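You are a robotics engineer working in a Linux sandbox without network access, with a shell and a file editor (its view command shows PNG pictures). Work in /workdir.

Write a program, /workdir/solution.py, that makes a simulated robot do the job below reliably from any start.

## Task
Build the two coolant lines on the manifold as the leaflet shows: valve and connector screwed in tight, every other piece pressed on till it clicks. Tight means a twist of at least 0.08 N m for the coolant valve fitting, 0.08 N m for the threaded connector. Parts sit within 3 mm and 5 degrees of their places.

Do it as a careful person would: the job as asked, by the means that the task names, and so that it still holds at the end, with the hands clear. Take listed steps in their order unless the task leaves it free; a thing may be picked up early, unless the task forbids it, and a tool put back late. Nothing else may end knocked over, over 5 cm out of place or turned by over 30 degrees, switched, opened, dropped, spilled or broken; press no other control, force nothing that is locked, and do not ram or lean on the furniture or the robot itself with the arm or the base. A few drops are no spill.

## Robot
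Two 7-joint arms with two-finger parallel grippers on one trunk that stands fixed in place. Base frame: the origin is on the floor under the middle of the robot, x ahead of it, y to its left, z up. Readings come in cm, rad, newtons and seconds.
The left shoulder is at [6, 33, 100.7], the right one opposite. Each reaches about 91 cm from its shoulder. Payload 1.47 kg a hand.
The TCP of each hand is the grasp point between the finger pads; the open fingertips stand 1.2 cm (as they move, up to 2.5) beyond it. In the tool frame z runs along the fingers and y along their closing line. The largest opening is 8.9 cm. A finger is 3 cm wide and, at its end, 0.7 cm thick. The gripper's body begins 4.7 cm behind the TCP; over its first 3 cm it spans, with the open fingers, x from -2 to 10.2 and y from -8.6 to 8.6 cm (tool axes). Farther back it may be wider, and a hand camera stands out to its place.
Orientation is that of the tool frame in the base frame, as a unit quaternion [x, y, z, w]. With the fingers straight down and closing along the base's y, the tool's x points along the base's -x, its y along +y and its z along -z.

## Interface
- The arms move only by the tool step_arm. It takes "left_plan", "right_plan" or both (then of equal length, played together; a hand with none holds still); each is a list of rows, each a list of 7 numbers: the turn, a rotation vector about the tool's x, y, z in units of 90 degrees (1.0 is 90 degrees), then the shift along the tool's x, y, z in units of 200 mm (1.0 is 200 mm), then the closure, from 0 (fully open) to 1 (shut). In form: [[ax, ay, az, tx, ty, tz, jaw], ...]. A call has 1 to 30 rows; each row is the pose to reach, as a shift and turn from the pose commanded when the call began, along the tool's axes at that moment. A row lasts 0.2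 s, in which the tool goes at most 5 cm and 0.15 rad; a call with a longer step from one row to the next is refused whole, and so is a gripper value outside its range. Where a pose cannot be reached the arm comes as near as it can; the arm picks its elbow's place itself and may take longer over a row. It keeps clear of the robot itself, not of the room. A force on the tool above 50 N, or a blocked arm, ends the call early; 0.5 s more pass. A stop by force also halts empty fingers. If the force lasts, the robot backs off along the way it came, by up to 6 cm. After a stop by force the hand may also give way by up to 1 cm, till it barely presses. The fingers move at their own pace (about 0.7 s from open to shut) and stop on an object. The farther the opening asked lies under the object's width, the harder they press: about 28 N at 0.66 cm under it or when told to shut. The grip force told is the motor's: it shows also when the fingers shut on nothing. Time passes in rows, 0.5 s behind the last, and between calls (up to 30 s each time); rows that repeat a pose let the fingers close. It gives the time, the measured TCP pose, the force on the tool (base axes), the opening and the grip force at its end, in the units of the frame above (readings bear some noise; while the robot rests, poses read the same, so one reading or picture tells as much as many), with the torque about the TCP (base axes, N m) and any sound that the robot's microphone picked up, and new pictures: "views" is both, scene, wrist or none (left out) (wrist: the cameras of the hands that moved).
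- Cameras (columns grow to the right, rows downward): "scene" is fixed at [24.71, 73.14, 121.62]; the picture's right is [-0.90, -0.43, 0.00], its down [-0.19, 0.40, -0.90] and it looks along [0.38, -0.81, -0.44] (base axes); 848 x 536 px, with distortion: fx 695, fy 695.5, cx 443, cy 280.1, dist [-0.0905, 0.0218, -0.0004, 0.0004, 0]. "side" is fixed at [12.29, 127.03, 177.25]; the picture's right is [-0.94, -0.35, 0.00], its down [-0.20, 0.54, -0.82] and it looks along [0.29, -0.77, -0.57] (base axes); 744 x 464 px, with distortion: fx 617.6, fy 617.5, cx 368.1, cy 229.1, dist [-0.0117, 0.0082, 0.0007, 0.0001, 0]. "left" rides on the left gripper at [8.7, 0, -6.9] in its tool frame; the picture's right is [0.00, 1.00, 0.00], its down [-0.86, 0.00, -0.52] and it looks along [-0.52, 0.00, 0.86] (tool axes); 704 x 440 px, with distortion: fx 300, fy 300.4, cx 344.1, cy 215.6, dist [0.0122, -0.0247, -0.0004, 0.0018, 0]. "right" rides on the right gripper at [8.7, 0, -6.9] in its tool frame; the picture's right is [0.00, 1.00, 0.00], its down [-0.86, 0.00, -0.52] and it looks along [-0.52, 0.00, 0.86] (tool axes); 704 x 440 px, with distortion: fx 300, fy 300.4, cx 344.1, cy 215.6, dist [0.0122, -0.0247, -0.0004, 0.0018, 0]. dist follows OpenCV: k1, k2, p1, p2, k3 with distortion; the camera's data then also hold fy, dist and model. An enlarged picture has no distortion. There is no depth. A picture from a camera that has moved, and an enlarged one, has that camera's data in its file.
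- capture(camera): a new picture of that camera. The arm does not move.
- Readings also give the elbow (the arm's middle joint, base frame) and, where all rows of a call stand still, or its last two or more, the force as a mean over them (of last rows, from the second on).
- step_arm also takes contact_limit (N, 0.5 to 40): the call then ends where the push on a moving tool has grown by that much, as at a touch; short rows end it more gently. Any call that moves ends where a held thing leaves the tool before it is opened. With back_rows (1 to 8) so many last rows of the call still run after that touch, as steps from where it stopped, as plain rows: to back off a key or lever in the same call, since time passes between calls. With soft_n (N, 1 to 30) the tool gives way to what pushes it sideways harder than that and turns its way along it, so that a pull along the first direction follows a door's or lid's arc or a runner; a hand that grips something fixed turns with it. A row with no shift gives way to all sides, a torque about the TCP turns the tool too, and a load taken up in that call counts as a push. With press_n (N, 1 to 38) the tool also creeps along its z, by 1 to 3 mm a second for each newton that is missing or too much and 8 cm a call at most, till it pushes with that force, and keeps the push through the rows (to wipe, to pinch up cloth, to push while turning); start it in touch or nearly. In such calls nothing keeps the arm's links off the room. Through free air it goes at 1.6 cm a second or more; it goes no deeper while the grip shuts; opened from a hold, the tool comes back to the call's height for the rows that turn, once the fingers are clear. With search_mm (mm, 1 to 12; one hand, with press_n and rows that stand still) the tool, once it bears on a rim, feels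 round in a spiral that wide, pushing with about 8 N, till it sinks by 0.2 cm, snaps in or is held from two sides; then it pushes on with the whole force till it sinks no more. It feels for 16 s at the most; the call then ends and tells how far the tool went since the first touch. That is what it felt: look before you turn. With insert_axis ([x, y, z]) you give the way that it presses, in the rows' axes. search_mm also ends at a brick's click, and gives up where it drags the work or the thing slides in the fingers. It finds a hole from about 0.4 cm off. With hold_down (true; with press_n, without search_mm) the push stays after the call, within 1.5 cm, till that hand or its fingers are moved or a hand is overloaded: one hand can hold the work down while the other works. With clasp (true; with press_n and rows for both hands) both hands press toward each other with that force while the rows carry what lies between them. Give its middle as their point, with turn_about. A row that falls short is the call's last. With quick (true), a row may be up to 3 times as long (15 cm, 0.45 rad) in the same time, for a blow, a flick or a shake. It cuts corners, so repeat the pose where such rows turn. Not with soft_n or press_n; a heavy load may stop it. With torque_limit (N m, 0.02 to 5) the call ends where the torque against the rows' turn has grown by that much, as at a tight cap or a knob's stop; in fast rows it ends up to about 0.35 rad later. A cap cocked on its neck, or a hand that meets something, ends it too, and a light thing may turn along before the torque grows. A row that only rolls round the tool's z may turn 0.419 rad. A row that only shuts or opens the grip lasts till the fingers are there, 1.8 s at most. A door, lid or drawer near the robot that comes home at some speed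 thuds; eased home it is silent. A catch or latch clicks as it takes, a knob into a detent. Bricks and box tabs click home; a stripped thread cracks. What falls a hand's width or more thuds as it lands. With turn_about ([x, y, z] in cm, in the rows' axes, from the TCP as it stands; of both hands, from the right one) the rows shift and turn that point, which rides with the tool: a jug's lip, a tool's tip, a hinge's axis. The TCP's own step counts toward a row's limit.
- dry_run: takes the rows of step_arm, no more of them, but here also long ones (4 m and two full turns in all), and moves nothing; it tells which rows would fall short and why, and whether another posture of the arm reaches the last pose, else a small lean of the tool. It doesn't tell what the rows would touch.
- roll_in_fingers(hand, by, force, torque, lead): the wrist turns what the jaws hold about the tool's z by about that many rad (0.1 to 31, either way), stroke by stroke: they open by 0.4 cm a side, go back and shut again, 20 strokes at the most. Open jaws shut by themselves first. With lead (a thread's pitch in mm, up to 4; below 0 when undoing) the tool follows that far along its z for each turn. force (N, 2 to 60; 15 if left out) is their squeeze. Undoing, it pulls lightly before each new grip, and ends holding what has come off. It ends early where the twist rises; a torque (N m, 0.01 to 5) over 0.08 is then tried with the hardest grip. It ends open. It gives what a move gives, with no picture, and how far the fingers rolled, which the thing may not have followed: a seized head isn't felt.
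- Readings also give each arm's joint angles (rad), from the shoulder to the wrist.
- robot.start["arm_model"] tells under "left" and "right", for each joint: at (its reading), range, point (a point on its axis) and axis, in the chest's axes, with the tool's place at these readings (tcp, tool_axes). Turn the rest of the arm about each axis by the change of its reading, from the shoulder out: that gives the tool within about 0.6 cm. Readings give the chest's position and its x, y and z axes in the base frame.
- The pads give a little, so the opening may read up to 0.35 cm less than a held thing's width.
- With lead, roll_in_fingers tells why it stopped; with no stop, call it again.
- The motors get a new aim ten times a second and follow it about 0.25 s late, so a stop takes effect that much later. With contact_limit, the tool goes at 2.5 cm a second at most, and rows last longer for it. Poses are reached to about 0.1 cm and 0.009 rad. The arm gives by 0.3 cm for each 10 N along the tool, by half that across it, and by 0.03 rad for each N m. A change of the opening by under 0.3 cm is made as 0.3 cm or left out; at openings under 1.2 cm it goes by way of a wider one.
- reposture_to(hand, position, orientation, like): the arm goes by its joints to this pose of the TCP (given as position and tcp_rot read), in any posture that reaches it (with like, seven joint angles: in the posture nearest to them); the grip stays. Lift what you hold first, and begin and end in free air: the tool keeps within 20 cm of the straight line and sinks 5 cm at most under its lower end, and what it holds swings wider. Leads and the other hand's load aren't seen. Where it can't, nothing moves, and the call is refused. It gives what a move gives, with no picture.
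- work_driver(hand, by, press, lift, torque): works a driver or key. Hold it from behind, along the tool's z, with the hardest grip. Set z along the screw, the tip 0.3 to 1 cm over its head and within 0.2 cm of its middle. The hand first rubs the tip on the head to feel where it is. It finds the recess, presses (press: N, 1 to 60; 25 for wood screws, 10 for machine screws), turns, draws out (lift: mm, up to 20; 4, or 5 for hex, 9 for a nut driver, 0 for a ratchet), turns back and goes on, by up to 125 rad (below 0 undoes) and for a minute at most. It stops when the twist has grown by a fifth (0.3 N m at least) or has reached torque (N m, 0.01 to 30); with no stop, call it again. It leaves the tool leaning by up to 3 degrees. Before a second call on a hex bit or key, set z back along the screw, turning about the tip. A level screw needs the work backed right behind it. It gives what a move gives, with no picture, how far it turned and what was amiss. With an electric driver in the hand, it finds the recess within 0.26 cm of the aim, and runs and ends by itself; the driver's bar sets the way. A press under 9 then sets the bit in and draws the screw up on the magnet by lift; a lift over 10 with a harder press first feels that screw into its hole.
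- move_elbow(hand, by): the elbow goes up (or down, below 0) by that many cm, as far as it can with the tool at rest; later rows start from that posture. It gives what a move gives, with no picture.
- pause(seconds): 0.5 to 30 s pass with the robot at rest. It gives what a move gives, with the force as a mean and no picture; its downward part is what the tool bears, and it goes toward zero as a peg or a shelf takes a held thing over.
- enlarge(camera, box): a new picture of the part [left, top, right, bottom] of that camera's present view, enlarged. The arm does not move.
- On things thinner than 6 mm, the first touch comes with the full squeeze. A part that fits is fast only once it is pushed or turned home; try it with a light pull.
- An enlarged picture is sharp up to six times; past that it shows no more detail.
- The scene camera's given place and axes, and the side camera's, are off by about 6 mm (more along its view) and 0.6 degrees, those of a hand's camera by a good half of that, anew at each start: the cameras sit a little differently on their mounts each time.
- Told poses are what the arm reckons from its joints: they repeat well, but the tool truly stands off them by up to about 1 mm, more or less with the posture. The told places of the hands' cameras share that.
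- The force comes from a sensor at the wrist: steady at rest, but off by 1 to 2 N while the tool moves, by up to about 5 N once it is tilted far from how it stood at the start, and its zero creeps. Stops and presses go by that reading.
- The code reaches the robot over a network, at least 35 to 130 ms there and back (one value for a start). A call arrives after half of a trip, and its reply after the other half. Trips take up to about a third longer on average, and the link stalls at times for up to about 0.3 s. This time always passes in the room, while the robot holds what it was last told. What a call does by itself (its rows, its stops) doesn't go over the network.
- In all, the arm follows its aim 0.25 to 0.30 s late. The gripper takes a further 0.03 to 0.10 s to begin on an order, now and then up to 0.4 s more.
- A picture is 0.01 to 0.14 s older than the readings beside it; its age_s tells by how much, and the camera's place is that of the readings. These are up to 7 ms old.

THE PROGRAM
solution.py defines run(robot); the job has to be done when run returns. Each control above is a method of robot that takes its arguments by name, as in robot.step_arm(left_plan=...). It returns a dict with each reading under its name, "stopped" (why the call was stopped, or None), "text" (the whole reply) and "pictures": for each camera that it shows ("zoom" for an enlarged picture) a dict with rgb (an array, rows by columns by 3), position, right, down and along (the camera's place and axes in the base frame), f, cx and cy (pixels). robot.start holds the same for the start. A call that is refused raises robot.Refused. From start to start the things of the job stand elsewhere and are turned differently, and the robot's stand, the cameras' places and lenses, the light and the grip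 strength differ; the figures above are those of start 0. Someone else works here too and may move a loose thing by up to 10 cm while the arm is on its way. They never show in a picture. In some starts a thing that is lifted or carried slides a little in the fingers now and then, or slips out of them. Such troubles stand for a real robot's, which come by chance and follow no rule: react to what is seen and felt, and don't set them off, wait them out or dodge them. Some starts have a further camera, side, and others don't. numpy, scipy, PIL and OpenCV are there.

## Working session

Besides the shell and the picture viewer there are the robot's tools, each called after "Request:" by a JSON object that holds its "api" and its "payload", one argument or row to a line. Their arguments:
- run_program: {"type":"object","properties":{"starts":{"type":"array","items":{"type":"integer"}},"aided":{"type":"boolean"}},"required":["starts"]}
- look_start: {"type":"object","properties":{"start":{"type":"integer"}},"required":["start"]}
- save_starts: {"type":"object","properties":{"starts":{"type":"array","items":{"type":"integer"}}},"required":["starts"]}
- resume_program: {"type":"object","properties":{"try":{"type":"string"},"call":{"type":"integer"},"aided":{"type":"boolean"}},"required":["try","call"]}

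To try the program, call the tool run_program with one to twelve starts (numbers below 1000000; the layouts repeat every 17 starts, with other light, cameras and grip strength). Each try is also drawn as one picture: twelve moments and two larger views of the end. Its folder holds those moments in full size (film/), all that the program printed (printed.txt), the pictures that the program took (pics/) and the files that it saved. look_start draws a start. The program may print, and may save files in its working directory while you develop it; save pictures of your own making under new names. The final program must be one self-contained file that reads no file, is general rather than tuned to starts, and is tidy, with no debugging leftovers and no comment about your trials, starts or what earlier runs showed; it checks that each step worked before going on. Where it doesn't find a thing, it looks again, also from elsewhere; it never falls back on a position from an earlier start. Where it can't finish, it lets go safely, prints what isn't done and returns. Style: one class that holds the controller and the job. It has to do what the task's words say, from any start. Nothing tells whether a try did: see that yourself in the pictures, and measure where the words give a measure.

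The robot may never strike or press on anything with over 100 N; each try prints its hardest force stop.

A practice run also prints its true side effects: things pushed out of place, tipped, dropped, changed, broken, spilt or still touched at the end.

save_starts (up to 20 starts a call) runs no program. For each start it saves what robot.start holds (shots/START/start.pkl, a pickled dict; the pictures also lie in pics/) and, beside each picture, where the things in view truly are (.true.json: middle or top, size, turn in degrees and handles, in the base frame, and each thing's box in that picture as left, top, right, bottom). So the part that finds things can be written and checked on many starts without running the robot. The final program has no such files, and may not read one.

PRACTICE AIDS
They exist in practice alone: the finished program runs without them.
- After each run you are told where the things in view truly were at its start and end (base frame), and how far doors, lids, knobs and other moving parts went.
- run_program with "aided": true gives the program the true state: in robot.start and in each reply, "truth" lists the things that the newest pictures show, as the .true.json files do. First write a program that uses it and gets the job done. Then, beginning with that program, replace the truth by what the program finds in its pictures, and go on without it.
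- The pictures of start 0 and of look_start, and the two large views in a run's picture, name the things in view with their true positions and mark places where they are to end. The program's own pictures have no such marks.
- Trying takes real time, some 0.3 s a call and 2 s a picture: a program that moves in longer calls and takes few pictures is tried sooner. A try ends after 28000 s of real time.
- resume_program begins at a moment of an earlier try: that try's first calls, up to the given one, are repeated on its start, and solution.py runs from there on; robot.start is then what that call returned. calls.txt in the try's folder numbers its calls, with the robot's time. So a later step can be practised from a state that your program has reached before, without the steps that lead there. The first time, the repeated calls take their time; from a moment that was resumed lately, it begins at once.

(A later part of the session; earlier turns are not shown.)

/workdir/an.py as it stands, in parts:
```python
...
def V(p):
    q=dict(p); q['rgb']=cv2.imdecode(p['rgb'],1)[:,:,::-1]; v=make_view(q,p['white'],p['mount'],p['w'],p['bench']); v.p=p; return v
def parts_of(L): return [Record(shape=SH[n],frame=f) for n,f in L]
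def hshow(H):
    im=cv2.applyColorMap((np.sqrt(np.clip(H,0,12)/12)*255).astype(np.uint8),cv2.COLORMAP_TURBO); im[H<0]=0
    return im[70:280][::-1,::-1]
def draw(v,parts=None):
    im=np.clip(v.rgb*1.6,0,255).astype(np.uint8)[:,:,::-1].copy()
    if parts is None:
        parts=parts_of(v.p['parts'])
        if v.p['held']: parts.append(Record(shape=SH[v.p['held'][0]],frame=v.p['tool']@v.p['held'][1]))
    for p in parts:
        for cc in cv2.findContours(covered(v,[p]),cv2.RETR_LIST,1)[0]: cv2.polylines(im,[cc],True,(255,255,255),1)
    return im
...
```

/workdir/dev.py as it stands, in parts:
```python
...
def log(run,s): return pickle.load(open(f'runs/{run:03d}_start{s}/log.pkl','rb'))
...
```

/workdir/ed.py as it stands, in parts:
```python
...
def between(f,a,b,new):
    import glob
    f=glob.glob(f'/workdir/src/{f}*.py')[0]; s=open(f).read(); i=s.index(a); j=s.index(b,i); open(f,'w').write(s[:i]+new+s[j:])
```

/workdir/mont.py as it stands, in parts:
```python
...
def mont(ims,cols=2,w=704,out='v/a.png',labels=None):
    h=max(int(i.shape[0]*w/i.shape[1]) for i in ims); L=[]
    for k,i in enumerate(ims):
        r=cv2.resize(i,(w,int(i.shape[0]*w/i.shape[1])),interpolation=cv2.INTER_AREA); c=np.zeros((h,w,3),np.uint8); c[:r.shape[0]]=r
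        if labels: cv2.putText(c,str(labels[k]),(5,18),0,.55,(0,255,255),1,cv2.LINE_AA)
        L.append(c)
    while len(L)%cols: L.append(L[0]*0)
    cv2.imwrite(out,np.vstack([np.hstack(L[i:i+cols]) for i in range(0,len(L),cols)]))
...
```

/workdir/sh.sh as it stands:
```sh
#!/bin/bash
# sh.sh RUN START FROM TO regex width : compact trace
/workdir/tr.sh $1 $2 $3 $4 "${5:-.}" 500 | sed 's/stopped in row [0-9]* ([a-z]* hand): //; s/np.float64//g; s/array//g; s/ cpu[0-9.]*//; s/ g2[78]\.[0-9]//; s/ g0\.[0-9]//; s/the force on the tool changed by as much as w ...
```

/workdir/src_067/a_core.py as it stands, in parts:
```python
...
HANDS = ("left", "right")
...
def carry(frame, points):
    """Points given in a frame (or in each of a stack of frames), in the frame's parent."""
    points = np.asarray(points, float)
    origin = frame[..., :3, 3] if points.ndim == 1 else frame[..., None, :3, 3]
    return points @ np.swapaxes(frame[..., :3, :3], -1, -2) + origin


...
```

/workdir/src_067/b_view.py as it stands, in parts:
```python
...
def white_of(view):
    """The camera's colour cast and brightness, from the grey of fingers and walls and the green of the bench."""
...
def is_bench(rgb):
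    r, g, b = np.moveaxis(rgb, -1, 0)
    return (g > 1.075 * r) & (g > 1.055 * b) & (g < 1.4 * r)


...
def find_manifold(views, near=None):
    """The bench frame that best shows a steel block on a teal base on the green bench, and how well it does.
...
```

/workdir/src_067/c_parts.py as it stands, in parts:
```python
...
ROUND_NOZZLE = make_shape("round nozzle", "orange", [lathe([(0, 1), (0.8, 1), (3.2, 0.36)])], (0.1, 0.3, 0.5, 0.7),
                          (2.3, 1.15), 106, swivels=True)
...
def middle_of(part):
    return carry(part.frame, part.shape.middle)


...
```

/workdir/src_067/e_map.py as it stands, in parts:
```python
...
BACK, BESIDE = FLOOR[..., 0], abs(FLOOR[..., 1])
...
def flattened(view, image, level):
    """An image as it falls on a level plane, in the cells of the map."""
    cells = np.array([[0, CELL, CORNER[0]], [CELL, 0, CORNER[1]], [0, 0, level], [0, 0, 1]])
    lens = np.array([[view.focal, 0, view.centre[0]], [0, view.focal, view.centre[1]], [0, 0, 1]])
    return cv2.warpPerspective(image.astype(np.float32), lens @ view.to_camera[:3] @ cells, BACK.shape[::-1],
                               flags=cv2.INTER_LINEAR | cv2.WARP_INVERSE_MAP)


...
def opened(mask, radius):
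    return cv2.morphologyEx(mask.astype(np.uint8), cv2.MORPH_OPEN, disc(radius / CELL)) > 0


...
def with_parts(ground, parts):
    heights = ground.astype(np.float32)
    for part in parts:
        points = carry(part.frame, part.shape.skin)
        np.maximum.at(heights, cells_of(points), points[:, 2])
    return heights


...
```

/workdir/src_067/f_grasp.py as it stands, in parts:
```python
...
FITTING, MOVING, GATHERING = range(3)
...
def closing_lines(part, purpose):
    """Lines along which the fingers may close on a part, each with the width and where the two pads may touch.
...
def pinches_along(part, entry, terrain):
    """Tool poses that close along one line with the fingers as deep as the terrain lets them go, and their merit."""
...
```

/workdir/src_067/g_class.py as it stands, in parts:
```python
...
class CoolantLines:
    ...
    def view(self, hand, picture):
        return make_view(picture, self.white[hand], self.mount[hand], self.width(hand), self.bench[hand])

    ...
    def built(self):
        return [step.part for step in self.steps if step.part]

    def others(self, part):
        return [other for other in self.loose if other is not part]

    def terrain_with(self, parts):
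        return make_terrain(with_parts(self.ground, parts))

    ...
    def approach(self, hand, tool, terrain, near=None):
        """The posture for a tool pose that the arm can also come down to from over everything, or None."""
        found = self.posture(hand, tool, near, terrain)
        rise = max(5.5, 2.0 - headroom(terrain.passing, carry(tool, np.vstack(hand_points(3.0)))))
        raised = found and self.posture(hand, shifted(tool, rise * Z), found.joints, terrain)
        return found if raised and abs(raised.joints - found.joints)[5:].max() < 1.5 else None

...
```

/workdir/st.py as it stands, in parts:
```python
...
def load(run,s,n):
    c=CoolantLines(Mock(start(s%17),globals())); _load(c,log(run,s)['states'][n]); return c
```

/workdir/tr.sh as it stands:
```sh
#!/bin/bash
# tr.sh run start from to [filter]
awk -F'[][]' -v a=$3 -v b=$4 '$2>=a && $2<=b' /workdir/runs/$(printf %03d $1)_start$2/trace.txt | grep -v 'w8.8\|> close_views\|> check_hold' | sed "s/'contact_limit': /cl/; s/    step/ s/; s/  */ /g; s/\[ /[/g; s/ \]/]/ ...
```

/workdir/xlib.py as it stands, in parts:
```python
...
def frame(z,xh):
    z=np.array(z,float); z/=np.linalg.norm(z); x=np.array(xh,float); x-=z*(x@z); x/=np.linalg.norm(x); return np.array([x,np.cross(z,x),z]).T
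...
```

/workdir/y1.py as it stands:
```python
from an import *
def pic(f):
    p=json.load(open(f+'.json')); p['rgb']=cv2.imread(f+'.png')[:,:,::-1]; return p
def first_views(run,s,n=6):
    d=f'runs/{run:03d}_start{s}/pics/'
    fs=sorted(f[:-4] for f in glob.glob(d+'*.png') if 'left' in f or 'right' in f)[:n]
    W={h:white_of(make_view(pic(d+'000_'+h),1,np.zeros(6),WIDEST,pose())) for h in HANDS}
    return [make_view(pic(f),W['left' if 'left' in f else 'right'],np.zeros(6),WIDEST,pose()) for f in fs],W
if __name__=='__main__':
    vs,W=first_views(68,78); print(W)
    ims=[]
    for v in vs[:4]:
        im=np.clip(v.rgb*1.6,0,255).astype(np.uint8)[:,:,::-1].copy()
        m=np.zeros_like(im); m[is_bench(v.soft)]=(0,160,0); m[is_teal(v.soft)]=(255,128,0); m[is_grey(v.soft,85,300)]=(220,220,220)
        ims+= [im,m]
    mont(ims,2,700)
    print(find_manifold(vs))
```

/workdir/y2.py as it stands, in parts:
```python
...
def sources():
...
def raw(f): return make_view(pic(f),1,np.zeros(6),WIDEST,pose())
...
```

View /workdir/v/a.png

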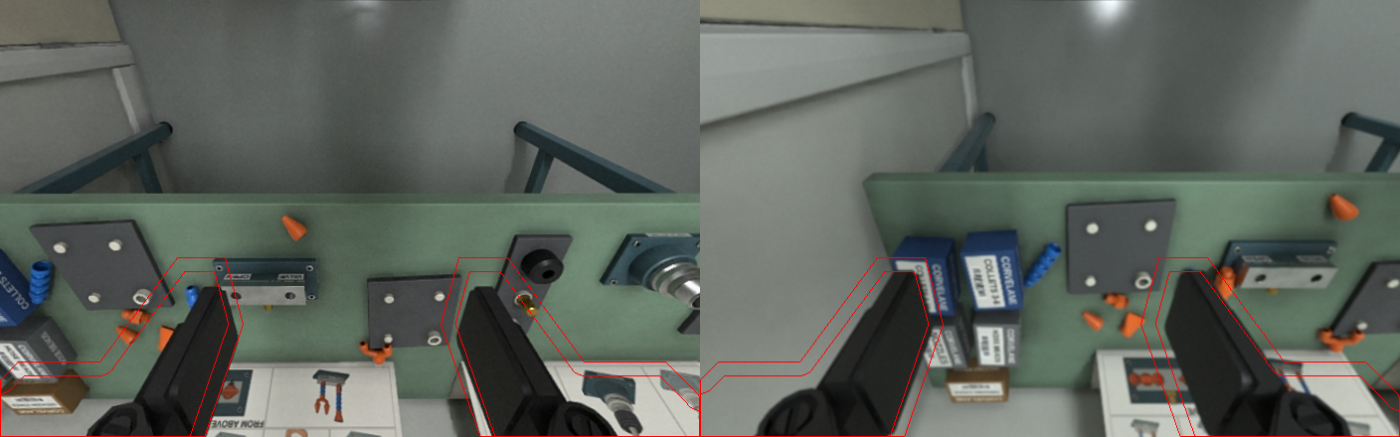

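```bash
cd /workdir && cat > y4.py <<'EOF'
from y2 import *
def white2(view):
    fingers = view.soft[~view.open]
    white = np.median(fingers[fingers.mean(1) < np.percentile(fingers.mean(1), 30)], 0)
    seed=white
    pixels = cv2.GaussianBlur(view.rgb, (0, 0), 1.5)[::4, ::4].reshape(-1, 3)
    pixels = pixels[pixels.mean(1) > 50]
    for _ in range(3):
        seen = pixels / white
        grey = pixels[np.ptp(seen, axis=1) < 0.06 * seen.mean(1)]
        white = np.median(grey / grey.mean(1, keepdims=True), 0) if len(grey) else white
    seen = pixels / white
    bench = pixels[is_bench(seen)]; B=np.median(bench/bench[:,1:2],0)
    return seed/seed[1],white/white[1],B,np.median(bench[:,1])
R=[];N=[]
for n,f in sources().items():
    for h in HANDS:
        v=raw(f+h); w=white_of(v); s,w2,B,g=white2(v)
        R.append([*(B/s)[[0,2]],*(B/w2)[[0,2]],*(w2/(w/w[1]))[[0,2]],g,*B[[0,2]]]); N.append((n,h))
A=np.array(R)
for q in (0,1,5,25,50,75,95,99,100): print(q,np.percentile(A,q,0))
m=np.median(A,0)
for n,r in zip(N,A):
    if abs(r[2:6]-m[2:6]).max()>0.02: print(n,r)
EOF
python y4.py
```

```text
0 [ 0.813  0.859  0.834  0.868  0.946  0.975 73.417  0.754  0.76 ]
1 [ 0.822  0.863  0.838  0.869  0.996  0.98  78.961  0.769  0.777]
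5 [ 0.826  0.871  0.849  0.87   1.     0.998 85.137  0.79   0.798]
25 [ 0.835  0.882  0.854  0.875  1.     1.    96.491  0.827  0.823]
50 [  0.84    0.892   0.858   0.878   1.      1.    102.849   0.844   0.847]
75 [  0.848   0.901   0.86    0.883   1.      1.    109.679   0.862   0.872]
95 [  0.859   0.916   0.863   0.893   1.002   1.    122.219   0.9     0.911]
99 [  0.866   0.927   0.865   0.9     1.016   1.005 128.501   0.932   0.93 ]
100 [  0.886   0.949   0.868   0.901   1.027   1.1   136.636   0.938   0.964]
(4, 'right') [ 0.853  0.915  0.853  0.901  1.     1.    95.441  0.854  0.878]
(6, 'left') [ 0.841  0.917  0.839  0.893  1.027  0.98  98.717  0.83   0.823]
(20, 'left') [  0.841   0.91    0.834   0.881   1.      1.    104.507   0.868   0.808]
(21, 'right') [  0.861   0.911   0.853   0.9     1.      1.    107.252   0.848   0.901]
(57, 'left') [ 0.826  0.916  0.845  0.891  1.022  0.975 91.904  0.873  0.817]
(72, 'right') [  0.866   0.898   0.855   0.901   1.      1.001 114.383   0.833   0.916]
(75, 'right') [ 0.854  0.906  0.843  0.899  1.     1.    83.694  0.811  0.859]
(78, 'left') [  0.842   0.887   0.862   0.873   0.946   1.1   111.166   0.828   0.844]
(87, 'left') [  0.852   0.891   0.838   0.896   1.      1.    122.05    0.845   0.875]
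(5002, 'right') [ 0.849  0.899  0.838  0.897  1.     1.    99.485  0.847  0.863]
(5007, 'left') [ 0.83   0.897  0.851  0.887  1.015  0.979 99.499  0.854  0.859]
```

```bash
cd /workdir && cat ed.py && python - <<'EOF'
from ed import *
between('b','def white_of(view):','def is_bench(rgb):','''BENCH_GREEN = np.array([85.9, 100, 87.5], np.float32)


def white_of(view):
    """The camera's colour cast and brightness: roughly from the black of the fingers, then from the bench's green."""
    fingers = view.soft[~view.open]
    white = np.median(fingers[fingers.mean(1) < np.percentile(fingers.mean(1), 30)], 0)
    pixels = cv2.GaussianBlur(view.rgb, (0, 0), 1.5)[view.open][::5]
    pixels = pixels[pixels.mean(1) > 50]
    for _ in range(4):
        seen = pixels / white / BENCH_GREEN
        off = np.ptp(seen, axis=1) / seen.mean(1)
        bench = pixels[off <= max(0.08, np.percentile(off, 3))]
        white = np.median(bench / bench[:, 1:2], 0) * np.median(bench[:, 1]) / BENCH_GREEN
    return white


''')
EOF
sed -n 1,25p src/b_view.py
cat > y5.py <<'EOF'
from y2 import *
exec(open('y4.py').read().split('R=[]')[0])
R=[];N=[]
for n,f in sources().items():
    for h in HANDS:
        v=raw(f+h); w=white_of(v); s,w2,B,g=white2(v)
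        R.append([*(w/w[1]/w2)[[0,2]],w[1]*100/g]); N.append((n,h))
A=np.array(R)
for q in (0,1,5,25,50,75,95,99,100): print(q,np.percentile(A,q,0))
vs,W=first_views(68,78); print(W,find_manifold(vs)[1])
EOF
python y5.py
```

```text
def sub(f,a,b):
    import glob
    f=glob.glob(f'/workdir/src/{f}*.py')[0]; s=open(f).read(); assert s.count(a)==1,(f,s.count(a),a); open(f,'w').write(s.replace(a,b))
def between(f,a,b,new):
    import glob
    f=glob.glob(f'/workdir/src/{f}*.py')[0]; s=open(f).read(); i=s.index(a); j=s.index(b,i); open(f,'w').write(s[:i]+new+s[j:])
# ---------------------------------------------------------------- pictures

BENCH_GREEN = np.array([85.9, 100, 87.5], np.float32)


def white_of(view):
    """The camera's colour cast and brightness: roughly from the black of the fingers, then from the bench's green."""
    fingers = view.soft[~view.open]
    white = np.median(fingers[fingers.mean(1) < np.percentile(fingers.mean(1), 30)], 0)
    pixels = cv2.GaussianBlur(view.rgb, (0, 0), 1.5)[view.open][::5]
    pixels = pixels[pixels.mean(1) > 50]
    for _ in range(4):
        seen = pixels / white / BENCH_GREEN
        off = np.ptp(seen, axis=1) / seen.mean(1)
        bench = pixels[off <= max(0.08, np.percentile(off, 3))]
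        white = np.median(bench / bench[:, 1:2], 0) * np.median(bench[:, 1]) / BENCH_GREEN
    return white


def is_bench(rgb):
    r, g, b = np.moveaxis(rgb, -1, 0)
    return (g > 1.075 * r) & (g > 1.055 * b) & (g < 1.4 * r)


def is_teal(rgb):
0 [0.971 0.992 0.99 ]
1 [0.976 0.993 0.991]
5 [0.988 0.995 0.993]
25 [0.994 1.    0.997]
50 [0.999 1.003 1.   ]
75 [1.001 1.009 1.003]
95 [1.005 1.021 1.009]
99 [1.008 1.031 1.014]
100 [1.013 1.033 1.016]
{'left': array([1.067, 1.107, 1.068], dtype=float32), 'right': array([0.989, 1.045, 1.008], dtype=float32)} 0.6541047
```

```bash
cd /workdir && grep -E '^\[[0-9]+\] ([<>!]|  [fm])' runs/068_start76/trace.txt | awk -F'[][]' '($2>=380 && $2<=470) || $2>=900 && $2<1090' | grep -v close_views | cut -c1-190 | head -90
```

```text
[396] < survey  [('bra', 0.88), ('val', 0.87), ('fla', 0.9), ('rou', 0.92), ('rou', 0.91), ('con', 0.8), ('lon', 0.78), ('sho', 0.85)] cpu29.9
[396] > move_aside round nozzle
[396] > uncover round nozzle
[396] > gather round nozzle
[396] > move_aside round nozzle
[396] > take round nozzle
[396]   moving_pinch right merit1.00 val0.88 w3.47 d0.36 z[ 0.82 -0.   -0.57] axis[-0.08 -0.93  0.35] foot[-0.69  1.37  1.67]
[407]   moving_pinch right merit0.99 val1.07 w3.47 d0.35 z[ 0.82 -0.   -0.57] axis[-0.07 -0.93  0.35] foot[-0.7   1.38  1.67]
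[413] !! Setback: the fingers did not close on the round nozzle.
[413] > recover 
[415] > survey 
[469] < survey  [('bra', 0.89), ('val', 0.9), ('fla', 0.9), ('rou', 0.91), ('rou', 0.84), ('con', 0.81), ('lon', 0.8), ('sho', 0.86)] cpu25.6
[469] > move_aside round nozzle
[469] > take round nozzle
[469]   moving_pinch right merit2.83 val1.97 w2.00 d0.71 z[-0.08  0.49 -0.87] axis[-0.97  0.   -0.24] foot[-0.3   0.    1.81]
[913] > examine branch
[922] < examine branch {'high': 0.086, 'twist': -0.003, 'askew': 0.008} cpu1.0
[922] > carry_out round nozzle
[922] > take round nozzle
[922]   fitting_pinch right merit2.28 val3.09 w2.00 d0.57 z[ 0.    0.17 -0.98] axis[0.99 0.   0.11] foot[-1.57  0.    1.8 ]
[930]   fitting_pinch right merit2.10 val2.91 w2.00 d0.50 z[-0.    0.17 -0.98] axis[1.   0.   0.09] foot[-1.55 -0.    1.89]
[938] > check_hold 
[939] < check_hold  axis[1.   0.   0.09] x[-0.02 -0.97  0.23] foot[-1.59 -0.    1.98] cpu0.1
[939] > set_on round nozzle
[945] > check_hold 
[946] < check_hold  axis[1.   0.   0.09] x[-0.02 -0.97  0.23] foot[-1.59 -0.    1.98] cpu0.1
[967] > examine round nozzle
[975] < examine round nozzle {'high': -0.005, 'twist': 0.0, 'askew': 0.016} cpu0.9
[975] > carry_out round nozzle
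[975] > take round nozzle
[975]   fitting_pinch None
[975] > move_aside round nozzle
[975] > uncover round nozzle
[975] > gather round nozzle
[975] > move_aside round nozzle
[975] > nudge round nozzle
[975] !! Setback: the fingers cannot get at the round nozzle.
[975] > recover 
[976] > survey 
[1031] < survey  [('fla', 0.92), ('rou', 0.78), ('lon', 0.88)] cpu16.4
[1031] > carry_out round nozzle
[1031] > take round nozzle
[1031]   fitting_pinch None
[1031] > move_aside round nozzle
[1031] > uncover round nozzle
[1031] > gather round nozzle
[1031] > move_aside round nozzle
[1031] > nudge round nozzle
[1031] !! Setback: the fingers cannot get at the round nozzle.
[1031] > recover 
[1032] > survey 
[1083] < survey  [('fla', 0.92), ('rou', 0.79), ('lon', 0.88)] cpu15.6
[1083] > carry_out round nozzle
[1083] > take round nozzle
[1083]   fitting_pinch None
[1083] > move_aside round nozzle
[1083] > uncover round nozzle
[1083] > gather round nozzle
[1083] > move_aside round nozzle
[1083] > nudge round nozzle
[1083] !! Setback: the fingers cannot get at the round nozzle.
[1083] > recover 
[1084] > survey 
```

```bash
cd /workdir && grep -E '^\[[0-9]+\] ([<>!]|  [fm])' runs/068_start76/trace.txt | awk -F'[][]' '($2>=90 && $2<=396)' | grep -v -e close_views -e check_hold | cut -c1-170 | head -60; cat > y6.py <<'EOF'
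from an import *
L=log(68,76)
for g,loose,b,lane,h in L['snaps']:
    print([(n[:3],carry(f,SH[n].middle).round(1).tolist()) for n,f in loose if 'round' in n])
P=L['pics']
print(' '.join(f"{i}:c{p['n']}:{p['tag'].split('/')[-1][:6]}" for i,p in enumerate(P) if 380<p['n']<416 or 976<p['n']<1032))
EOF
python y6.py; cat src/f_grasp.py
```

```text
[111] < calibrate_hand right [('left', array([61.91, -4.74, 71.99])), ('right', array([62.03, -4.74, 71.97]))] cpu8.6
[111] > survey 
[172] < survey  [('bra', 0.9), ('fla', 0.91), ('val', 0.88), ('rou', 0.92), ('rou', 0.83), ('con', 0.8), ('lon', 0.77), ('sho', 0.85)] cpu29.2
[172] > move_aside flat nozzle
[172] > take flat nozzle
[172]   moving_pinch right merit2.64 val2.21 w2.03 d0.75 z[ 0.18 -0.01 -0.98] axis[ 1.   -0.    0.04] foot[ 0.6  -0.    1.58]
[183]   moving_pinch right merit2.68 val2.32 w2.03 d0.76 z[ 0.17  0.03 -0.98] axis[1.   0.   0.08] foot[0.59 0.   1.48]
[196] > lay_down 
[204] > move_aside valve
[204] > take valve
[204]   moving_pinch left merit2.44 val2.33 w5.40 d0.75 z[-0.06 -0.16 -0.98] axis[-0.  1. -0.] foot[ 0.1  -2.7   1.42]
[219]   moving_pinch left merit2.44 val2.55 w5.40 d0.72 z[-0.06 -0.16 -0.98] axis[-0.  1. -0.] foot[ 0.1  -2.7   1.44]
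[230] > lay_down 
[237] > move_aside round nozzle
[237] > uncover round nozzle
[237] > nudge round nozzle
[256] > survey 
[319] < survey  [('bra', 0.88), ('val', 0.88), ('fla', 0.9), ('rou', 0.92), ('rou', 0.91), ('con', 0.8), ('lon', 0.8), ('sho', 0.84)] cpu27.2
[319] > move_aside round nozzle
[319] > uncover round nozzle
[319] > nudge round nozzle
[338] > survey 
[396] < survey  [('bra', 0.88), ('val', 0.87), ('fla', 0.9), ('rou', 0.92), ('rou', 0.91), ('con', 0.8), ('lon', 0.78), ('sho', 0.85)] cpu29.9
[396] > move_aside round nozzle
[396] > uncover round nozzle
[396] > gather round nozzle
[396] > move_aside round nozzle
[396] > take round nozzle
[396]   moving_pinch right merit1.00 val0.88 w3.47 d0.36 z[ 0.82 -0.   -0.57] axis[-0.08 -0.93  0.35] foot[-0.69  1.37  1.67]
[('rou', [-1.7, 26.4, 1.9]), ('rou', [18.0, -16.1, 0.9])]
[('rou', [-1.7, 26.4, 1.9]), ('rou', [18.2, -11.5, 0.8])]
[('rou', [-1.7, 26.4, 1.9]), ('rou', [18.7, -7.1, 0.8])]
[('rou', [-1.7, 26.4, 1.9]), ('rou', [20.2, -6.1, 0.8])]
[('rou', [20.2, -6.1, 0.8])]
[('rou', [20.1, -6.1, 0.8])]
[('rou', [20.1, -6.1, 0.9])]
[('rou', [19.9, -6.2, 0.9])]
[('rou', [20.1, -6.1, 0.8])]
88:c387:survey 89:c388:survey 90:c391:survey 91:c392:survey 92:c395:survey 93:c396:survey 94:c404:close_ 95:c407:close_ 96:c409:take 178:c984:survey 179:c985:survey 180:c990:survey 181:c991:survey 182:c994:survey 183:c995:survey 184:c999:survey 185:c1000:survey 186:c1005:survey 187:c1006:survey 188:c1014:survey 189:c1015:survey 190:c1020:survey 191:c1021:survey 192:c1024:survey 193:c1025:survey 194:c1030:survey 195:c1031:survey
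# ---------------------------------------------------------------- ways to hold a part

PLAY, TIP_GAP = 0.35, 0.15
FITTING, MOVING, GATHERING = range(3)
TILTS = np.radians([0, 10, -10, 20, -20, 30, -30, 42, -42, 55, -55])


@lru_cache(maxsize=None)
def finger_sweep(width):
    """Points on the outside of the room that the fingers need to close on this width, in the tool frame."""
    inner, tip = width / 2, fingertip(width)
    outer = inner + PLAY + PAD_THICK
    pad = box_points((-PAD_HALF, inner, tip - PAD_LENGTH), (PAD_HALF, outer, tip), 0.55)
    pad = pad[(abs(pad[:, 0]) == PAD_HALF) | (pad[:, 2] == tip) | (pad[:, 1] == outer) & (pad[:, 2] > tip - 1.2)]
    backing = box_points((-0.9, outer + 0.55, tip - PAD_LENGTH), (0.9, outer + 0.55, tip - 0.9), 0.65)
    return np.vstack([pad, backing, pad * [1, -1, 1], backing * [1, -1, 1]])


def pad_depth(points, tip):
    """How far points in the tool frame lie inside the edge of the pads."""
    return np.minimum(PAD_HALF - abs(points[..., 0]), PAD_LENGTH / 2 - abs(points[..., 2] - tip + PAD_LENGTH / 2))


def closing_lines(part, purpose):
    """Lines along which the fingers may close on a part, each with the width and where the two pads may touch.

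    Fitting needs a hold by the waist; moving, any hold that leaves the part as it lies. For gathering, the fingers
    close across its middle in any direction, and it turns between them as it will.
    """
    shape, turn = part.shape, part.frame[:3, :3]
    level = np.arctan2(-turn[2, 0], turn[2, 1])
    around = [X] if shape.wide else rot_z(level + np.radians(np.arange(0, 180, 15))) @ X

    def across(line, spots, points):
        low, high = (points @ line).min(), (points @ line).max()
        spots = facing = spots + line * ((low + high) / 2 - spots.mean(0) @ line)
        if shape is VALVE and 2.45 < high - low < 4.5:
            facing = HANDLE[abs(HANDLE @ line) > abs(HANDLE @ line).max() - 0.02]
        return Record(line=line, width=high - low, spots=spots, facing=facing)

    if purpose == GATHERING:
        return [across(line @ turn, shape.skin.mean(0)[None], shape.skin)
                for line in rot_z(np.radians(np.arange(0, 180, 15))) @ X]
    band = shape.skin[(shape.skin[:, 2] > shape.waist[0, 2] - 0.1) & (shape.skin[:, 2] < shape.waist[-1, 2] + 0.1)]
    lines = [across(line, shape.waist, band) for line in around]
    if purpose == MOVING:
        for line, (point, width) in product(around, shape.nips):
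            spots = np.array([point], float)
            lines.append(Record(line=line, width=width, spots=spots, facing=spots))
        if shape is not BRANCH and abs(turn[2, 2]) < 0.35:
            lines.append(across(unit(turn[:, 2] * [1, 1, 0]) @ turn, np.zeros((1, 3)), shape.skin))
            lines[-1].facing = np.array([shape.height * Z + 0.28 * turn[2]])
    return [entry for entry in lines if abs(turn[2] @ entry.line) < 0.55]


def pinches_along(part, entry, terrain):
    """Tool poses that close along one line with the fingers as deep as the terrain lets them go, and their merit."""
    line, spots = part.frame[:3, :3] @ entry.line, carry(part.frame, entry.spots)
    down = unit(line * line[2] - Z)
    level = np.cross(line, down)
    width = round(entry.width, 1)
    tip, sweep = fingertip(width), finger_sweep(width)
    turns = np.concatenate([np.stack([level, line, down], -1) @ rot_y(TILTS) @ rot_z(flip) for flip in (0.0, np.pi)])
    reach = np.ptp(spots @ level) / 2 + 1.3
    sideways = np.linspace(-reach, reach, 2 * int(reach / 0.3) + 1)[:, None, None] * level
    tools = pose(turns, spots.mean(0) + sideways - (tip - 1.3) * turns[:, :, 2]).reshape(-1, 4, 4)
    points = carry(tools, sweep)
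    for _ in range(1 if abs(line[2]) < 0.02 else 3):
        rise = np.clip(TIP_GAP - headroom(terrain.fingers[1], points), 0, 3)[:, None] * down / down[2]
        tools, points = shifted(tools, rise), points + rise[:, None]
    depths, facing = (pad_depth(carry(inverse(tools) @ part.frame, touch), tip)
                      for touch in (entry.spots, entry.facing))
    depths = np.minimum(depths, facing.max(1, keepdims=True))
    keep = (depths.max(1) > 0.28) & (headroom(terrain.fingers[1], points) > 0.1)
    tools, points, depths = tools[keep], points[keep], depths[keep]
    own = carry(inverse(tools) @ part.frame, part.shape.skin[::4])
    beside = abs(own[..., 1]) - entry.width / 2
    in_the_way = (abs(own[..., 0]) < PAD_HALF + 0.25) & (own[..., 2] < tip + 0.1) & (beside > 0.03) & (beside < 1.8)
    keep = (~in_the_way.any(1) & (own[..., 2].min(1) > -4)
            & (headroom(terrain.hand, carry(tools, hand_points(round(width + 1, 1))[1])) > 0.6))
    tools, points, depths = tools[keep], points[keep], depths[keep]
    spare = sum(extra * (headroom(terrain.fingers[i], points) > 0.05) for i, extra in ((2, 0.2), (3, 0.3)))
    heights = np.where(depths > 0.12, entry.spots[:, 2], np.nan)
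    span = np.nan_to_num(np.fmax.reduce(heights, 1) - np.fmin.reduce(heights, 1))
    merit = 2.5 * np.minimum(depths.max(1), 0.7) + 0.4 * np.minimum(span, 1.8) + 1.4 * spare - 1.2 * abs(line[2])
    return [Record(tool=tool, width=entry.width, opening=min(WIDEST, entry.width + 2 * PLAY + room), down=down,
                   depth=depth, merit=value + 0.4 * (tool[:3, 2] @ down - 1))
            for tool, room, depth, value in zip(tools, spare, depths.max(1), merit)]


def pinches(part, terrain, purpose):
    return [pinch for entry in closing_lines(part, purpose) for pinch in pinches_along(part, entry, terrain)]


def slides(part, heights):
    """Shifts by which a part can slide over a map, each with the part as it would then lie."""
    low, skin = -spread(-heights, 0.5), carry(part.frame, part.shape.skin[::3])
    least = min(0, headroom(low, skin)) - 0.25
    for heading, distance in product(np.radians(np.arange(0, 360, 22.5)), (2.5, 5.0, 8.0)):
        shift = distance * rot_z(heading) @ X
        path = skin + np.linspace(0, 1, 14)[:, None, None] * shift
        if headroom(low, path).min() > least and low[cells_of(path[-1].mean(0) + 2.5 * unit(shift))] >= 0:
            drop = max(0, headroom(heights, path[-1]))
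            yield shift, Record(shape=part.shape, frame=shifted(part.frame, shift - drop * Z))


def room_around(part, heights):
    """How far, on the whole, a lying part is from steps in a map."""
    skin = carry(part.frame, part.shape.skin)
    level = abs(heights - heights[cells_of(skin.mean(0))]) < 0.3
    return np.minimum(cv2.distanceTransform(level.astype(np.uint8), cv2.DIST_L2, 5)[cells_of(skin)] * CELL, 3).mean()


def pushing_tools(part, shift, aside, terrain, with_part):
    """Tool poses from which the shut fingertips, this far aside of its middle, push a part along; with their merit."""
    fingers, body = hand_points(0.0)
    skin = carry(part.frame, part.shape.skin)
    path = np.linspace(0, 1, 10)[:, None, None, None] * (shift + 0.5 * unit(shift))
    tips = (skin.mean(0) * [1, 1, 0] + aside * np.cross(Z, unit(shift))
            - np.arange(0.5, part.shape.radius + 3, 0.25)[:, None] * unit(shift))
    found = []
    for spin, lean in product(np.radians([0, 90, 180, 270]), (0 * X, 0.4 * X, -0.4 * X, 0.4 * Y, -0.4 * Y, -0.7 * Y)):
        turn = rot(lean) @ rot_z(np.arctan2(shift[1], shift[0]) + spin) @ TOOL_DOWN
        tools = pose(turn, tips - fingertip(0) * turn[:, 2])
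        rise = TIP_GAP - headroom(terrain.fingers[1], carry(tools, fingers[::2]) + path).min(0)
        tools = shifted(tools, np.maximum(rise, TIP_GAP)[:, None] * Z)
        own = carry(inverse(tools), skin[::3] - 0.7 * unit(shift))
        bite = np.min([PAD_HALF - abs(own[..., 0]), PAD_THICK - abs(own[..., 1]) + 0.3, fingertip(0) - own[..., 2]], 0)
        clear = ((headroom(with_part.fingers[1], carry(tools, fingers)) > 0.1) & (bite.max(1) > 0.25)
                 & (headroom(terrain.hand, carry(tools, body) + path).min(0) > 0.5))
        found += [(tool, -0.5 * length(lean) - 0.5 * up) for tool, up in zip(tools[clear][:1], rise[clear])]
    return found


def upright_tools(step, held, width, terrain, in_advance=False):
    """Tool poses that put a held part (its pose in the tool frame) on its place, each with its room to spare.

    A plan made in advance needs wider margins, as the part never sits in the fingers quite as planned.
    """
    turns = np.radians([0, 180] if step.shape.wide else np.arange(0, 360, 15))
    foot = step.frame if step.below else shifted(step.frame, (THREAD_DEPTH - LEAD_IN) * Z)
    tools = foot @ pose(rot_z(turns)) @ inverse(held)
    tools = tools[tools[:, 0, 2] > (-0.1 if in_advance else -0.3)]
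    fingers, body = carry(tools, finger_sweep(round(width, 1))), carry(tools, hand_points(round(width + 1, 1))[1])
    finger_room, body_room = headroom(terrain.fingers[0], fingers), headroom(terrain.hand, body)
    least = np.minimum(finger_room, fingers[..., 2].min(1) - foot[2, 3] + 0.75)
    if step.shape is FLAT_NOZZLE:  # The pads slide past the bead below, which is no wider than the foot that they hold.
        least = finger_room = np.full(len(tools), 0.8)
    if in_advance:
        clear = (least > 0.35) & (body_room > 0.7)
    else:
        clear = (least > 0.1) & (headroom(terrain.fingers[3], body) > 0.2)
    spare = np.clip(body_room, -1, 2) / 4 + 0.5 * np.clip(finger_room, 0, 0.8)
    return list(zip(tools[clear], spare[clear]))


def free_spots(heights, shape):
    """Level places on the bench or a board with room all round for a part and the fingers, the roomiest first."""
    spots = []
    for level in (0.0, BOARD_TOP):
        room = cv2.distanceTransform((abs(heights - level) < 0.1).astype(np.uint8), cv2.DIST_L2, 5) * CELL
        merit = (np.minimum(room - shape.radius, 3) + 0.4 * np.minimum(length(FLOOR * [1, 0.8, 0]), 14)
                 - 0.3 * np.maximum(0, abs(BACK - 2) - 6) - 0.2 * np.maximum(0, BESIDE - 20))
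        merit[room < max(0.75 * shape.radius, 2.3)] = -np.inf
        for _ in range(6):
            cell = np.unravel_index(merit.argmax(), merit.shape)
            if np.isfinite(merit[cell]):
                spots.append((merit[cell], FLOOR[cell] + level * Z))
            merit[length(FLOOR - FLOOR[cell]) < 4] = -np.inf
    return [spot for _, spot in sorted(spots, key=lambda entry: -entry[0])]


def laid_down(shape, spot, heading, held):
    """The pose of a held part lying at a spot, rolled so that the tool points down as far as it can."""
    turns = lying(shape, heading) @ rot_z(np.radians([0, 180] if shape.wide else np.arange(0, 360, 5)))
    if shape is VALVE:  # Its handle comes to rest on the bench.
        turns = turns[turns[:, 2, 1] < 0.42]
    turn = turns[(turns @ held[:3, :3].T)[:, 2, 2].argmin()]
    middle = spot - ((shape.skin - shape.middle) @ turn[2]).min() * Z
    return pose(turn, middle - turn @ shape.middle)


def laying_tools(shape, places, held, width, terrain, highest):
    """Tool poses that leave a held part at most this high over one of these places, each with its merit."""
    tools = []
    for rank, (spot, heading) in enumerate(places):
        tool = laid_down(shape, spot, heading, held) @ inverse(held)
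        drop = max(0, TIP_GAP - headroom(terrain.fingers[2], carry(tool, finger_sweep(round(width, 1)))),
                   0.6 - headroom(terrain.hand, carry(tool, hand_points(round(width + 1, 1))[1])))
        if drop < highest:
            tools.append((shifted(tool, drop * Z), -0.1 * rank - 2 * drop))
    return tools
```

```bash
cd /workdir && cat > y6.py <<'EOF'
from an import *
L=log(68,76); P=L['pics']
idx=[i for i,p in enumerate(P) if p['tag'].endswith('nudge') or 'nudge/close' in p['tag'] or p['n'] in (404,407,409)]
print([(i,P[i]['n']) for i in idx])
ims=[draw(V(P[i])) for i in idx]
for k in (0,4):
    g,loose,b,lane,h=L['snaps'][k]; ims.append(hshow(with_parts(g,parts_of(loose))).copy())
mont(ims,3,520)
EOF
python y6.py; ./sh.sh 68 76 237 258 . 200 | tail -22;  ./sh.sh 68 76 405 414 . 200
```

```text
[(52, 245), (53, 248), (54, 250), (73, 327), (74, 329), (75, 331), (94, 404), (95, 407), (96, 409)]
[237] s l {cl8} p[9.47 12.9 7.46] F[0.3 -0.1 -0.1] Tz0.01 w6.29 aim-p[-0.04 0.02 0.03] n5 q[0.2 1.05 0.31 0.98 -0.27 1.14 -1.1]
[237] > move_aside round nozzle
[237] > uncover round nozzle
[237] > nudge round nozzle
[240] go l n31 p[-20.02 45.78 33.02] q[-0.04 -0.38 -0.15 2.18 -0.06 1.34 1.33] dq0.01
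[244] go r n18 p[13.11 -15.69 10.54] q[0.12 0.76 0.02 1.45 0.28 0.65 0.81] dq0.01
[247] go r n24 p[15.48 -17.11 11.42] q[0.12 0.9 0.18 1.17 -0.53 0.93 -1.16] dq0.01
[249] go r n3 p[17.19 -19.78 14.18] q[-0.08 0.8 0.29 1.35 -0.4 0.64 -1.22] dq0.01
[251] s r p[17.2 -19.78 14.2] F[0.2 0.4 -0.4] Tz-0.01 w0.0 g23.0 aim-p[-0.01 -0.13 0.06] n2 q[-0.08 0.8 0.29 1.35 -0.4 0.64 -1.22]
[252] s r {cl8} p[17.16 -19.81 5.72] F[-0.1 0.3 -0.3] Tz0.0 w0.0 g23.2 aim-p[0.03 -0.1 -0.01] n7 q[-0.05 0.94 0.23 1.36 -0.45 0.5 -1.17]
[253] s r {cl3} p[17.22 -19.97 3.22] F[0. 0.3 -0.5] Tz0.01 w0.0 g22.8 aim-p[-0.03 0.06 -0.01] n12 q[-0.05 0.99 0.22 1.34 -0.45 0.46 -1.16]
[254] s r {cl5} p[17.2 -14.43 3.23] F[0.2 0.4 -0.2] Tz0.0 w0.0 g22.5 aim-p[-0.01 0.02 -0.02] n20 q[0.06 1.01 0.19 1.28 -0.46 0.5 -1.08]
[255] s r p[17.23 -14.76 3.21] F[0.3 0.3 -0.5] Tz0.01 w0.0 g23.3 aim-p[-0.03 0.03 0.02] n2 q[0.05 1.01 0.2 1.28 -0.46 0.49 -1.08]
[256] s r {cl8} p[17.24 -14.82 7.42] F[0.3 0.1 -0.4] Tz0.02 w0.0 g22.6 aim-p[-0.01 0.06 0.] n4 q[0.04 0.93 0.22 1.3 -0.44 0.56 -1.1]
[256] > survey 
[405] go r n12 p[10.75 -3.52 7.17] q[0.88 1. -0.56 1.35 -0.33 0.69 0.75] dq0.03
[406] elbow 0.5 moved0.06 q[0.83 0.98 -0.49 1.35 -0.41 0.7 0.8] dq0.12
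[407] moving_pinch right merit0.99 val1.07 w3.47 d0.35 z[0.82 -0. -0.57] axis[-0.07 -0.93 0.35] foot[-0.7 1.38 1.67]
[408] go r n8 p[17.4 -7.35 8.27] q[0.78 1.07 -0.67 1.6 -0.16 -0.27 0.85] dq0.02
[410] s r p[17.43 -7.31 8.26] F[0.5 0.6 -0.3] Tz-0.06 w4.32 aim-p[-0.06 -0.01 0.] n2 q[0.78 1.08 -0.68 1.6 -0.15 -0.27 0.85]
[411] s r {cl8} p[17.43 -7.33 5.04] F[0.4 0.6 -0.3] Tz-0.06 w4.32 aim-p[-0.06 0.01 -0.08] n4 q[0.78 1.17 -0.68 1.56 -0.11 -0.3 0.86]
[412] s r {cl3} p[17.34 -7.3 2.7] F[0.4 0.4 -0.2] Tz-0.03 w4.32 aim-p[0.03 -0.02 0.06] n11 q[0.79 1.24 -0.7 1.52 -0.07 -0.33 0.87]
[413] s r p[17.28 -7.49 3.35] F[-7.91 -2.17 8.7] Tz-0.09 w0.0 g22.2 aim-p[0.09 0.17 -0.59] n2 q[0.8 1.23 -0.71 1.54 -0.06 -0.33 0.88]
[413] !! Setback: the fingers did not close on the round nozzle.
[413] > recover 
[414] s r p[17.25 -7.55 3.38] F[0.5 0.3 -0.3] Tz-0.03 w0.82 aim-p[0.12 0.23 -0.62] n2 q[0.8 1.23 -0.71 1.55 -0.06 -0.34 0.87]
```

View /workdir/v/a.png

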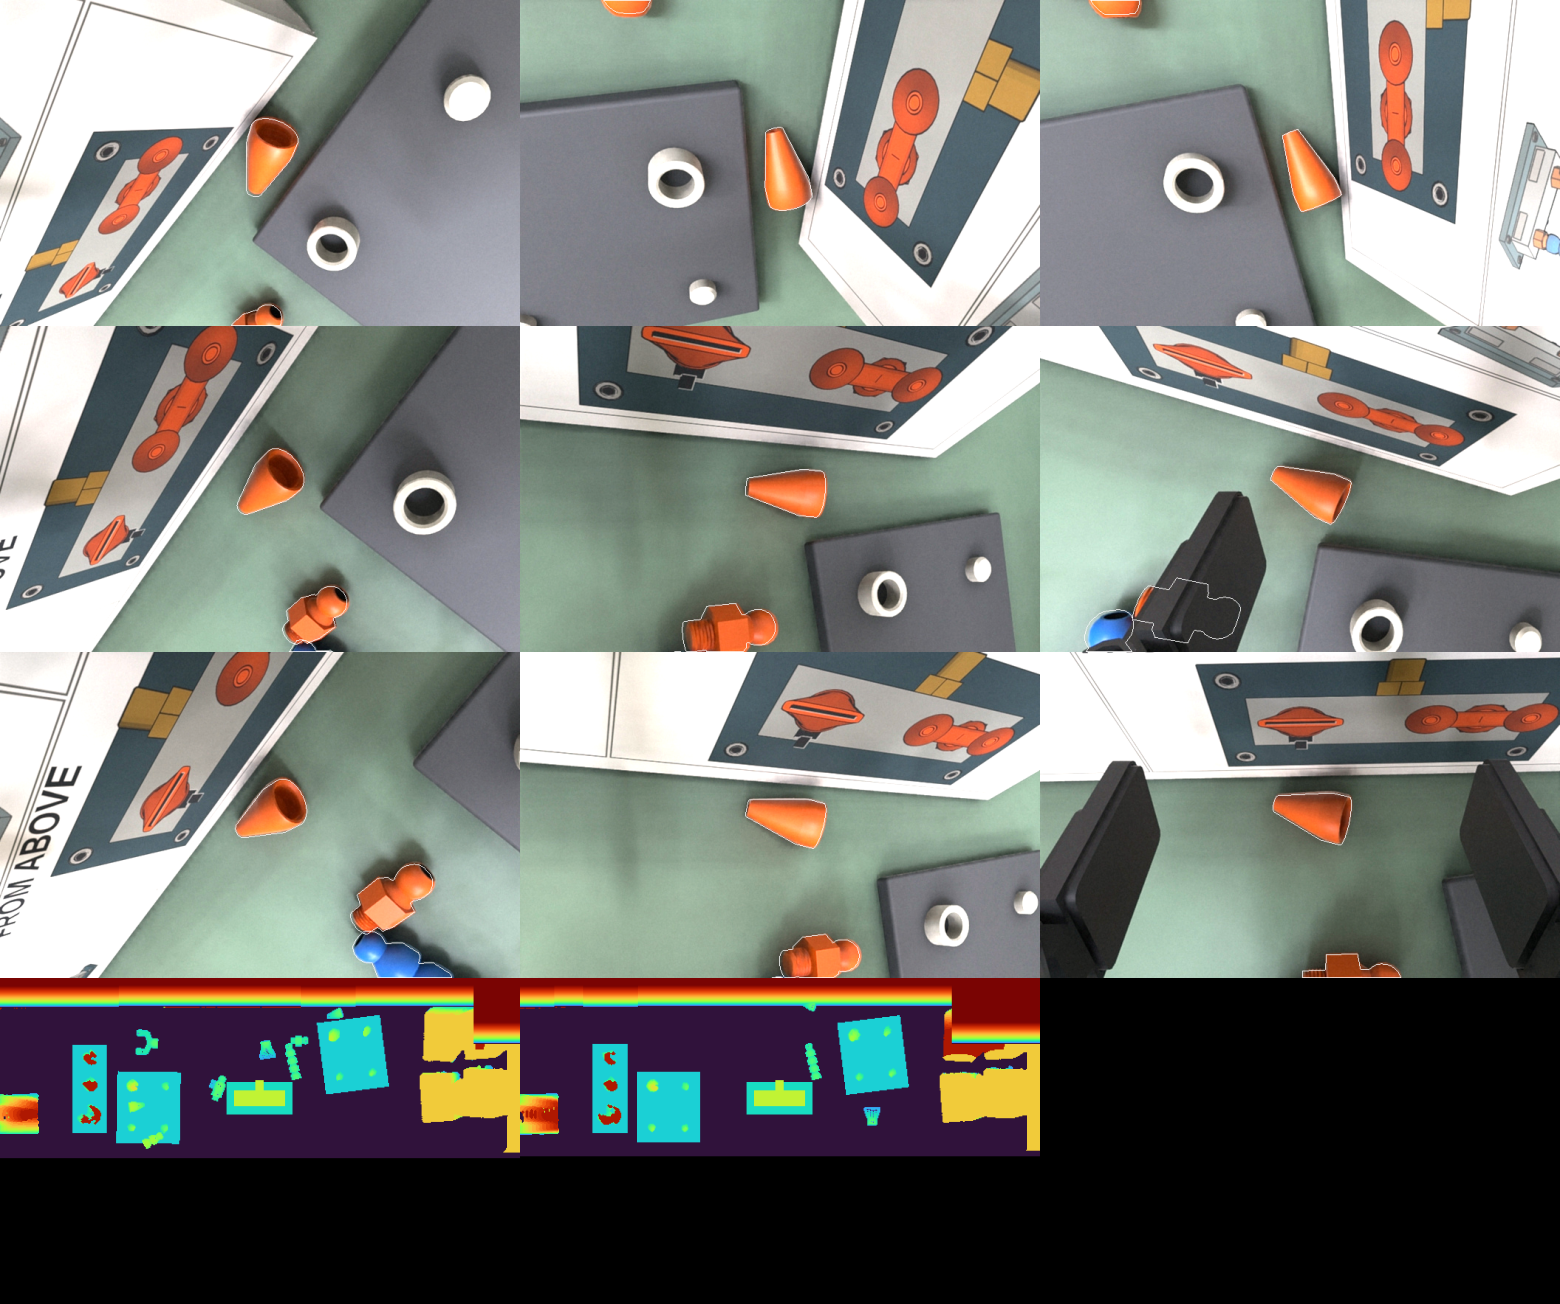

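```bash
cd /workdir && cat st.py; grep -n "def hand_points" -A22 src/a_core.py; grep -n "HAND_BALLS\|ARM_RADIUS\|PAD_\|def fingertip" src/a_core.py; grep -n "ROUND_NOZZLE =" -A6 src/c_parts.py; cat > y7.py <<'EOF'
from st import *
for call in (237,319,396,975):
    c=load(68,76,call)
    p=max((q for q in c.loose if q.shape is ROUND_NOZZLE),key=lambda q:q.frame[0,3])
    t=c.terrain_with(c.others(p)+c.built())
    print(call,middle_of(p),p.frame[:3,2])
    for pur in (MOVING,GATHERING):
        for e in closing_lines(p,pur):
            ps=pinches_along(p,e,t)
            if ps:
                ok=[q for q in ps if any(c.approach(h,q.tool,t) for h in ['right'])]
                print('  ',pur,(p.frame[:3,:3]@e.line).round(2),round(e.width,2),len(ps),round(max(q.merit for q in ps),2),len(ok),ok and round(max(q.merit for q in ok),2))
EOF
python y7.py
```

```text
from an import *
exec(open('dbg.py').read())
def load(run,s,n):
    c=CoolantLines(Mock(start(s%17),globals())); _load(c,log(run,s)['states'][n]); return c
113:def hand_points(opening):
114-    """Points on the fingers and on the rest of the hand, in the tool frame."""
115-    side, tip = opening / 2, fingertip(opening)
116-    finger = np.vstack([box_points((-PAD_HALF, side, tip - PAD_LENGTH), (PAD_HALF, side + PAD_THICK, tip), 0.5),
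117-                        box_points((-0.9, side + 0.9, tip - PAD_LENGTH), (0.9, side + 1.25, tip - 0.9), 0.6)])
118-    joints = [(side + 0.3, -4.7), (side + 0.3, tip - 4.5), (side + 1.5, tip - 4.4), (side + 4.8, tip - 6.8),
119-              (side + 4.4, tip - 9)]
120-    link = np.array([(x, y, z) for a, b in zip(joints, joints[1:]) for y, z in np.linspace(a, b, 4)
121-                     for x in (-1.2, 0, 1.2)])
122-    body = np.vstack([link, link * [1, -1, 1], box_points((-2.4, -5.2, -8), (2.4, 5.2, -4.7), 1.7),
123-                      box_points((-3.7, -5.2, -15), (3.7, 5.2, -9), 2.1), box_points((-5.8, -2, -12), (-3, 2, -8.2), 2),
124-                      box_points((7.2, -1.6, -10.1), (11, 1.6, -6.3), 1.9), np.linspace((4, 0, -12), (7, 0, -9.5), 3)])
125-    return np.vstack([finger, finger * [1, -1, 1]]), body
126-
127-
128-def arm_geometry(start, hand):
129-    """The arm's links, found by turning the told joints back to zero."""
130-    model, chest = start["arm_model"][hand], pose(np.array(start["chest axes"]).T, start["chest position"])
131-    frame, points, axes = chest, [], []
132-    for reading, point, axis in zip(model["at"], np.array(model["point"]), unit(model["axis"])):
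133-        points.append(carry(frame, point))
134-        axes.append(frame[:3, :3] @ axis)
135-        frame = frame @ turned(pose(), rot(-reading * axis), point)
99:PAD_HALF, PAD_LENGTH, PAD_THICK = 1.5, 4.0, 0.7
102:ARM_RADIUS = 6.5
103:HAND_BALLS = np.array([(0, 0, -10), (5, 0, -8), (0, 0, -2)])
107:def fingertip(opening):
116:    finger = np.vstack([box_points((-PAD_HALF, side, tip - PAD_LENGTH), (PAD_HALF, side + PAD_THICK, tip), 0.5),
117:                        box_points((-0.9, side + 0.9, tip - PAD_LENGTH), (0.9, side + 1.25, tip - 0.9), 0.6)])
62:ROUND_NOZZLE = make_shape("round nozzle", "orange", [lathe([(0, 1), (0.8, 1), (3.2, 0.36)])], (0.1, 0.3, 0.5, 0.7),
63-                          (2.3, 1.15), 106, swivels=True)
64-FLAT_NOZZLE = make_shape("flat nozzle", "orange",
65-                         [lathe([(0, 1.02), (0.86, 0.99)]), np.vstack([lathe([(0.86, 0.93)]), *MOUTH])],
66-                         (0.15, 0.3, 0.45, 0.6, 0.75), (2.8, 0.92), 105, wide=True, swivels=True)
67-
68-SOCKET_DEPTH, JOINT, SEATED = 0.9, 0.3 * Z, 0.15
237 [ 18.004 -16.124   0.906] [-0.285  0.932 -0.223]
   2 [ 0.  1. -0.] 3.47 1 0.62 1 0.62
319 [ 18.242 -11.499   0.823] [ 0.107  0.96  -0.259]
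   2 [0. 1. 0.] 3.45 5 1.41 4 1.25
   2 [-0.26  0.97  0.  ] 3.47 1 1.1 1 1.1
396 [18.72  -7.146  0.816] [ 0.245  0.932 -0.267]
   2 [0.26 0.97 0.  ] 3.44 1 0.84 0 []
   2 [0. 1. 0.] 3.47 5 1.68 2 1.0
   2 [-0.26  0.97  0.  ] 3.42 1 1.12 0 []
975 [20.167 -6.126  0.843] [ 0.241  0.928 -0.285]
```

```bash
cd /workdir && cat > y8.py <<'EOF'
from st import *
from multiprocessing import Pool
def surveys(run,s):
    P=log(run,s)['pics']; out=[]; cur=[]
    for p in P:
        if p['tag'].endswith('survey'):
            if cur and p['n']-cur[-1]['n']>25: out.append(cur); cur=[]
            cur.append(p)
        elif cur: out.append(cur); cur=[]
    return out+([cur] if cur else [])
def bare_of(a):
    run,s,k=a
    views=[V(p) for p in surveys(run,s)[k][:18]]
    bare=opened(np.max([flattened(v,is_bench(v.soft)&v.open,0) for v in views],0)>0.5,0.6)
    return bare
if __name__=='__main__':
    A=[(68,76,0),(68,76,4),(68,77,0),(68,79,0),(68,80,0),(68,81,0),(68,82,0),(68,83,0),(68,84,0),(68,85,0),(68,86,0),(68,87,0),(63,71,0),(63,72,0),(63,73,0),(63,74,0),(63,75,0),(63,61,0)]
    with Pool(2) as p: B=p.map(bare_of,A)
    pickle.dump((A,B),open('/tmp/bares.pkl','wb'))
EOF
export OMP_NUM_THREADS=1; python y8.py; cat > y9.py <<'EOF'
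from st import *
A,B=pickle.load(open('/tmp/bares.pkl','rb')); ims=[]
for a,bare in zip(A,B):
    im=np.zeros(bare.shape+(3,),np.uint8)+(60,60,120); im[bare]=(120,200,120); im=im.astype(np.uint8)
    for cap,er,col in ((20,15,(255,255,255)),(24,25,(0,0,0))):
        reach=np.where(bare&(BACK<cap),BACK,12).max(0,keepdims=True).astype(np.float32)
        back=cv2.erode(cv2.morphologyEx(reach,cv2.MORPH_CLOSE,np.ones((1,45))),np.ones((1,er)))
        im[abs(BACK-back)<0.15]=col
    ims.append(im[180:320][::-1,::-1].copy())
mont(ims,3,560,labels=[str(a) for a in A])
EOF
python y9.py
```

```text
(no output)
```

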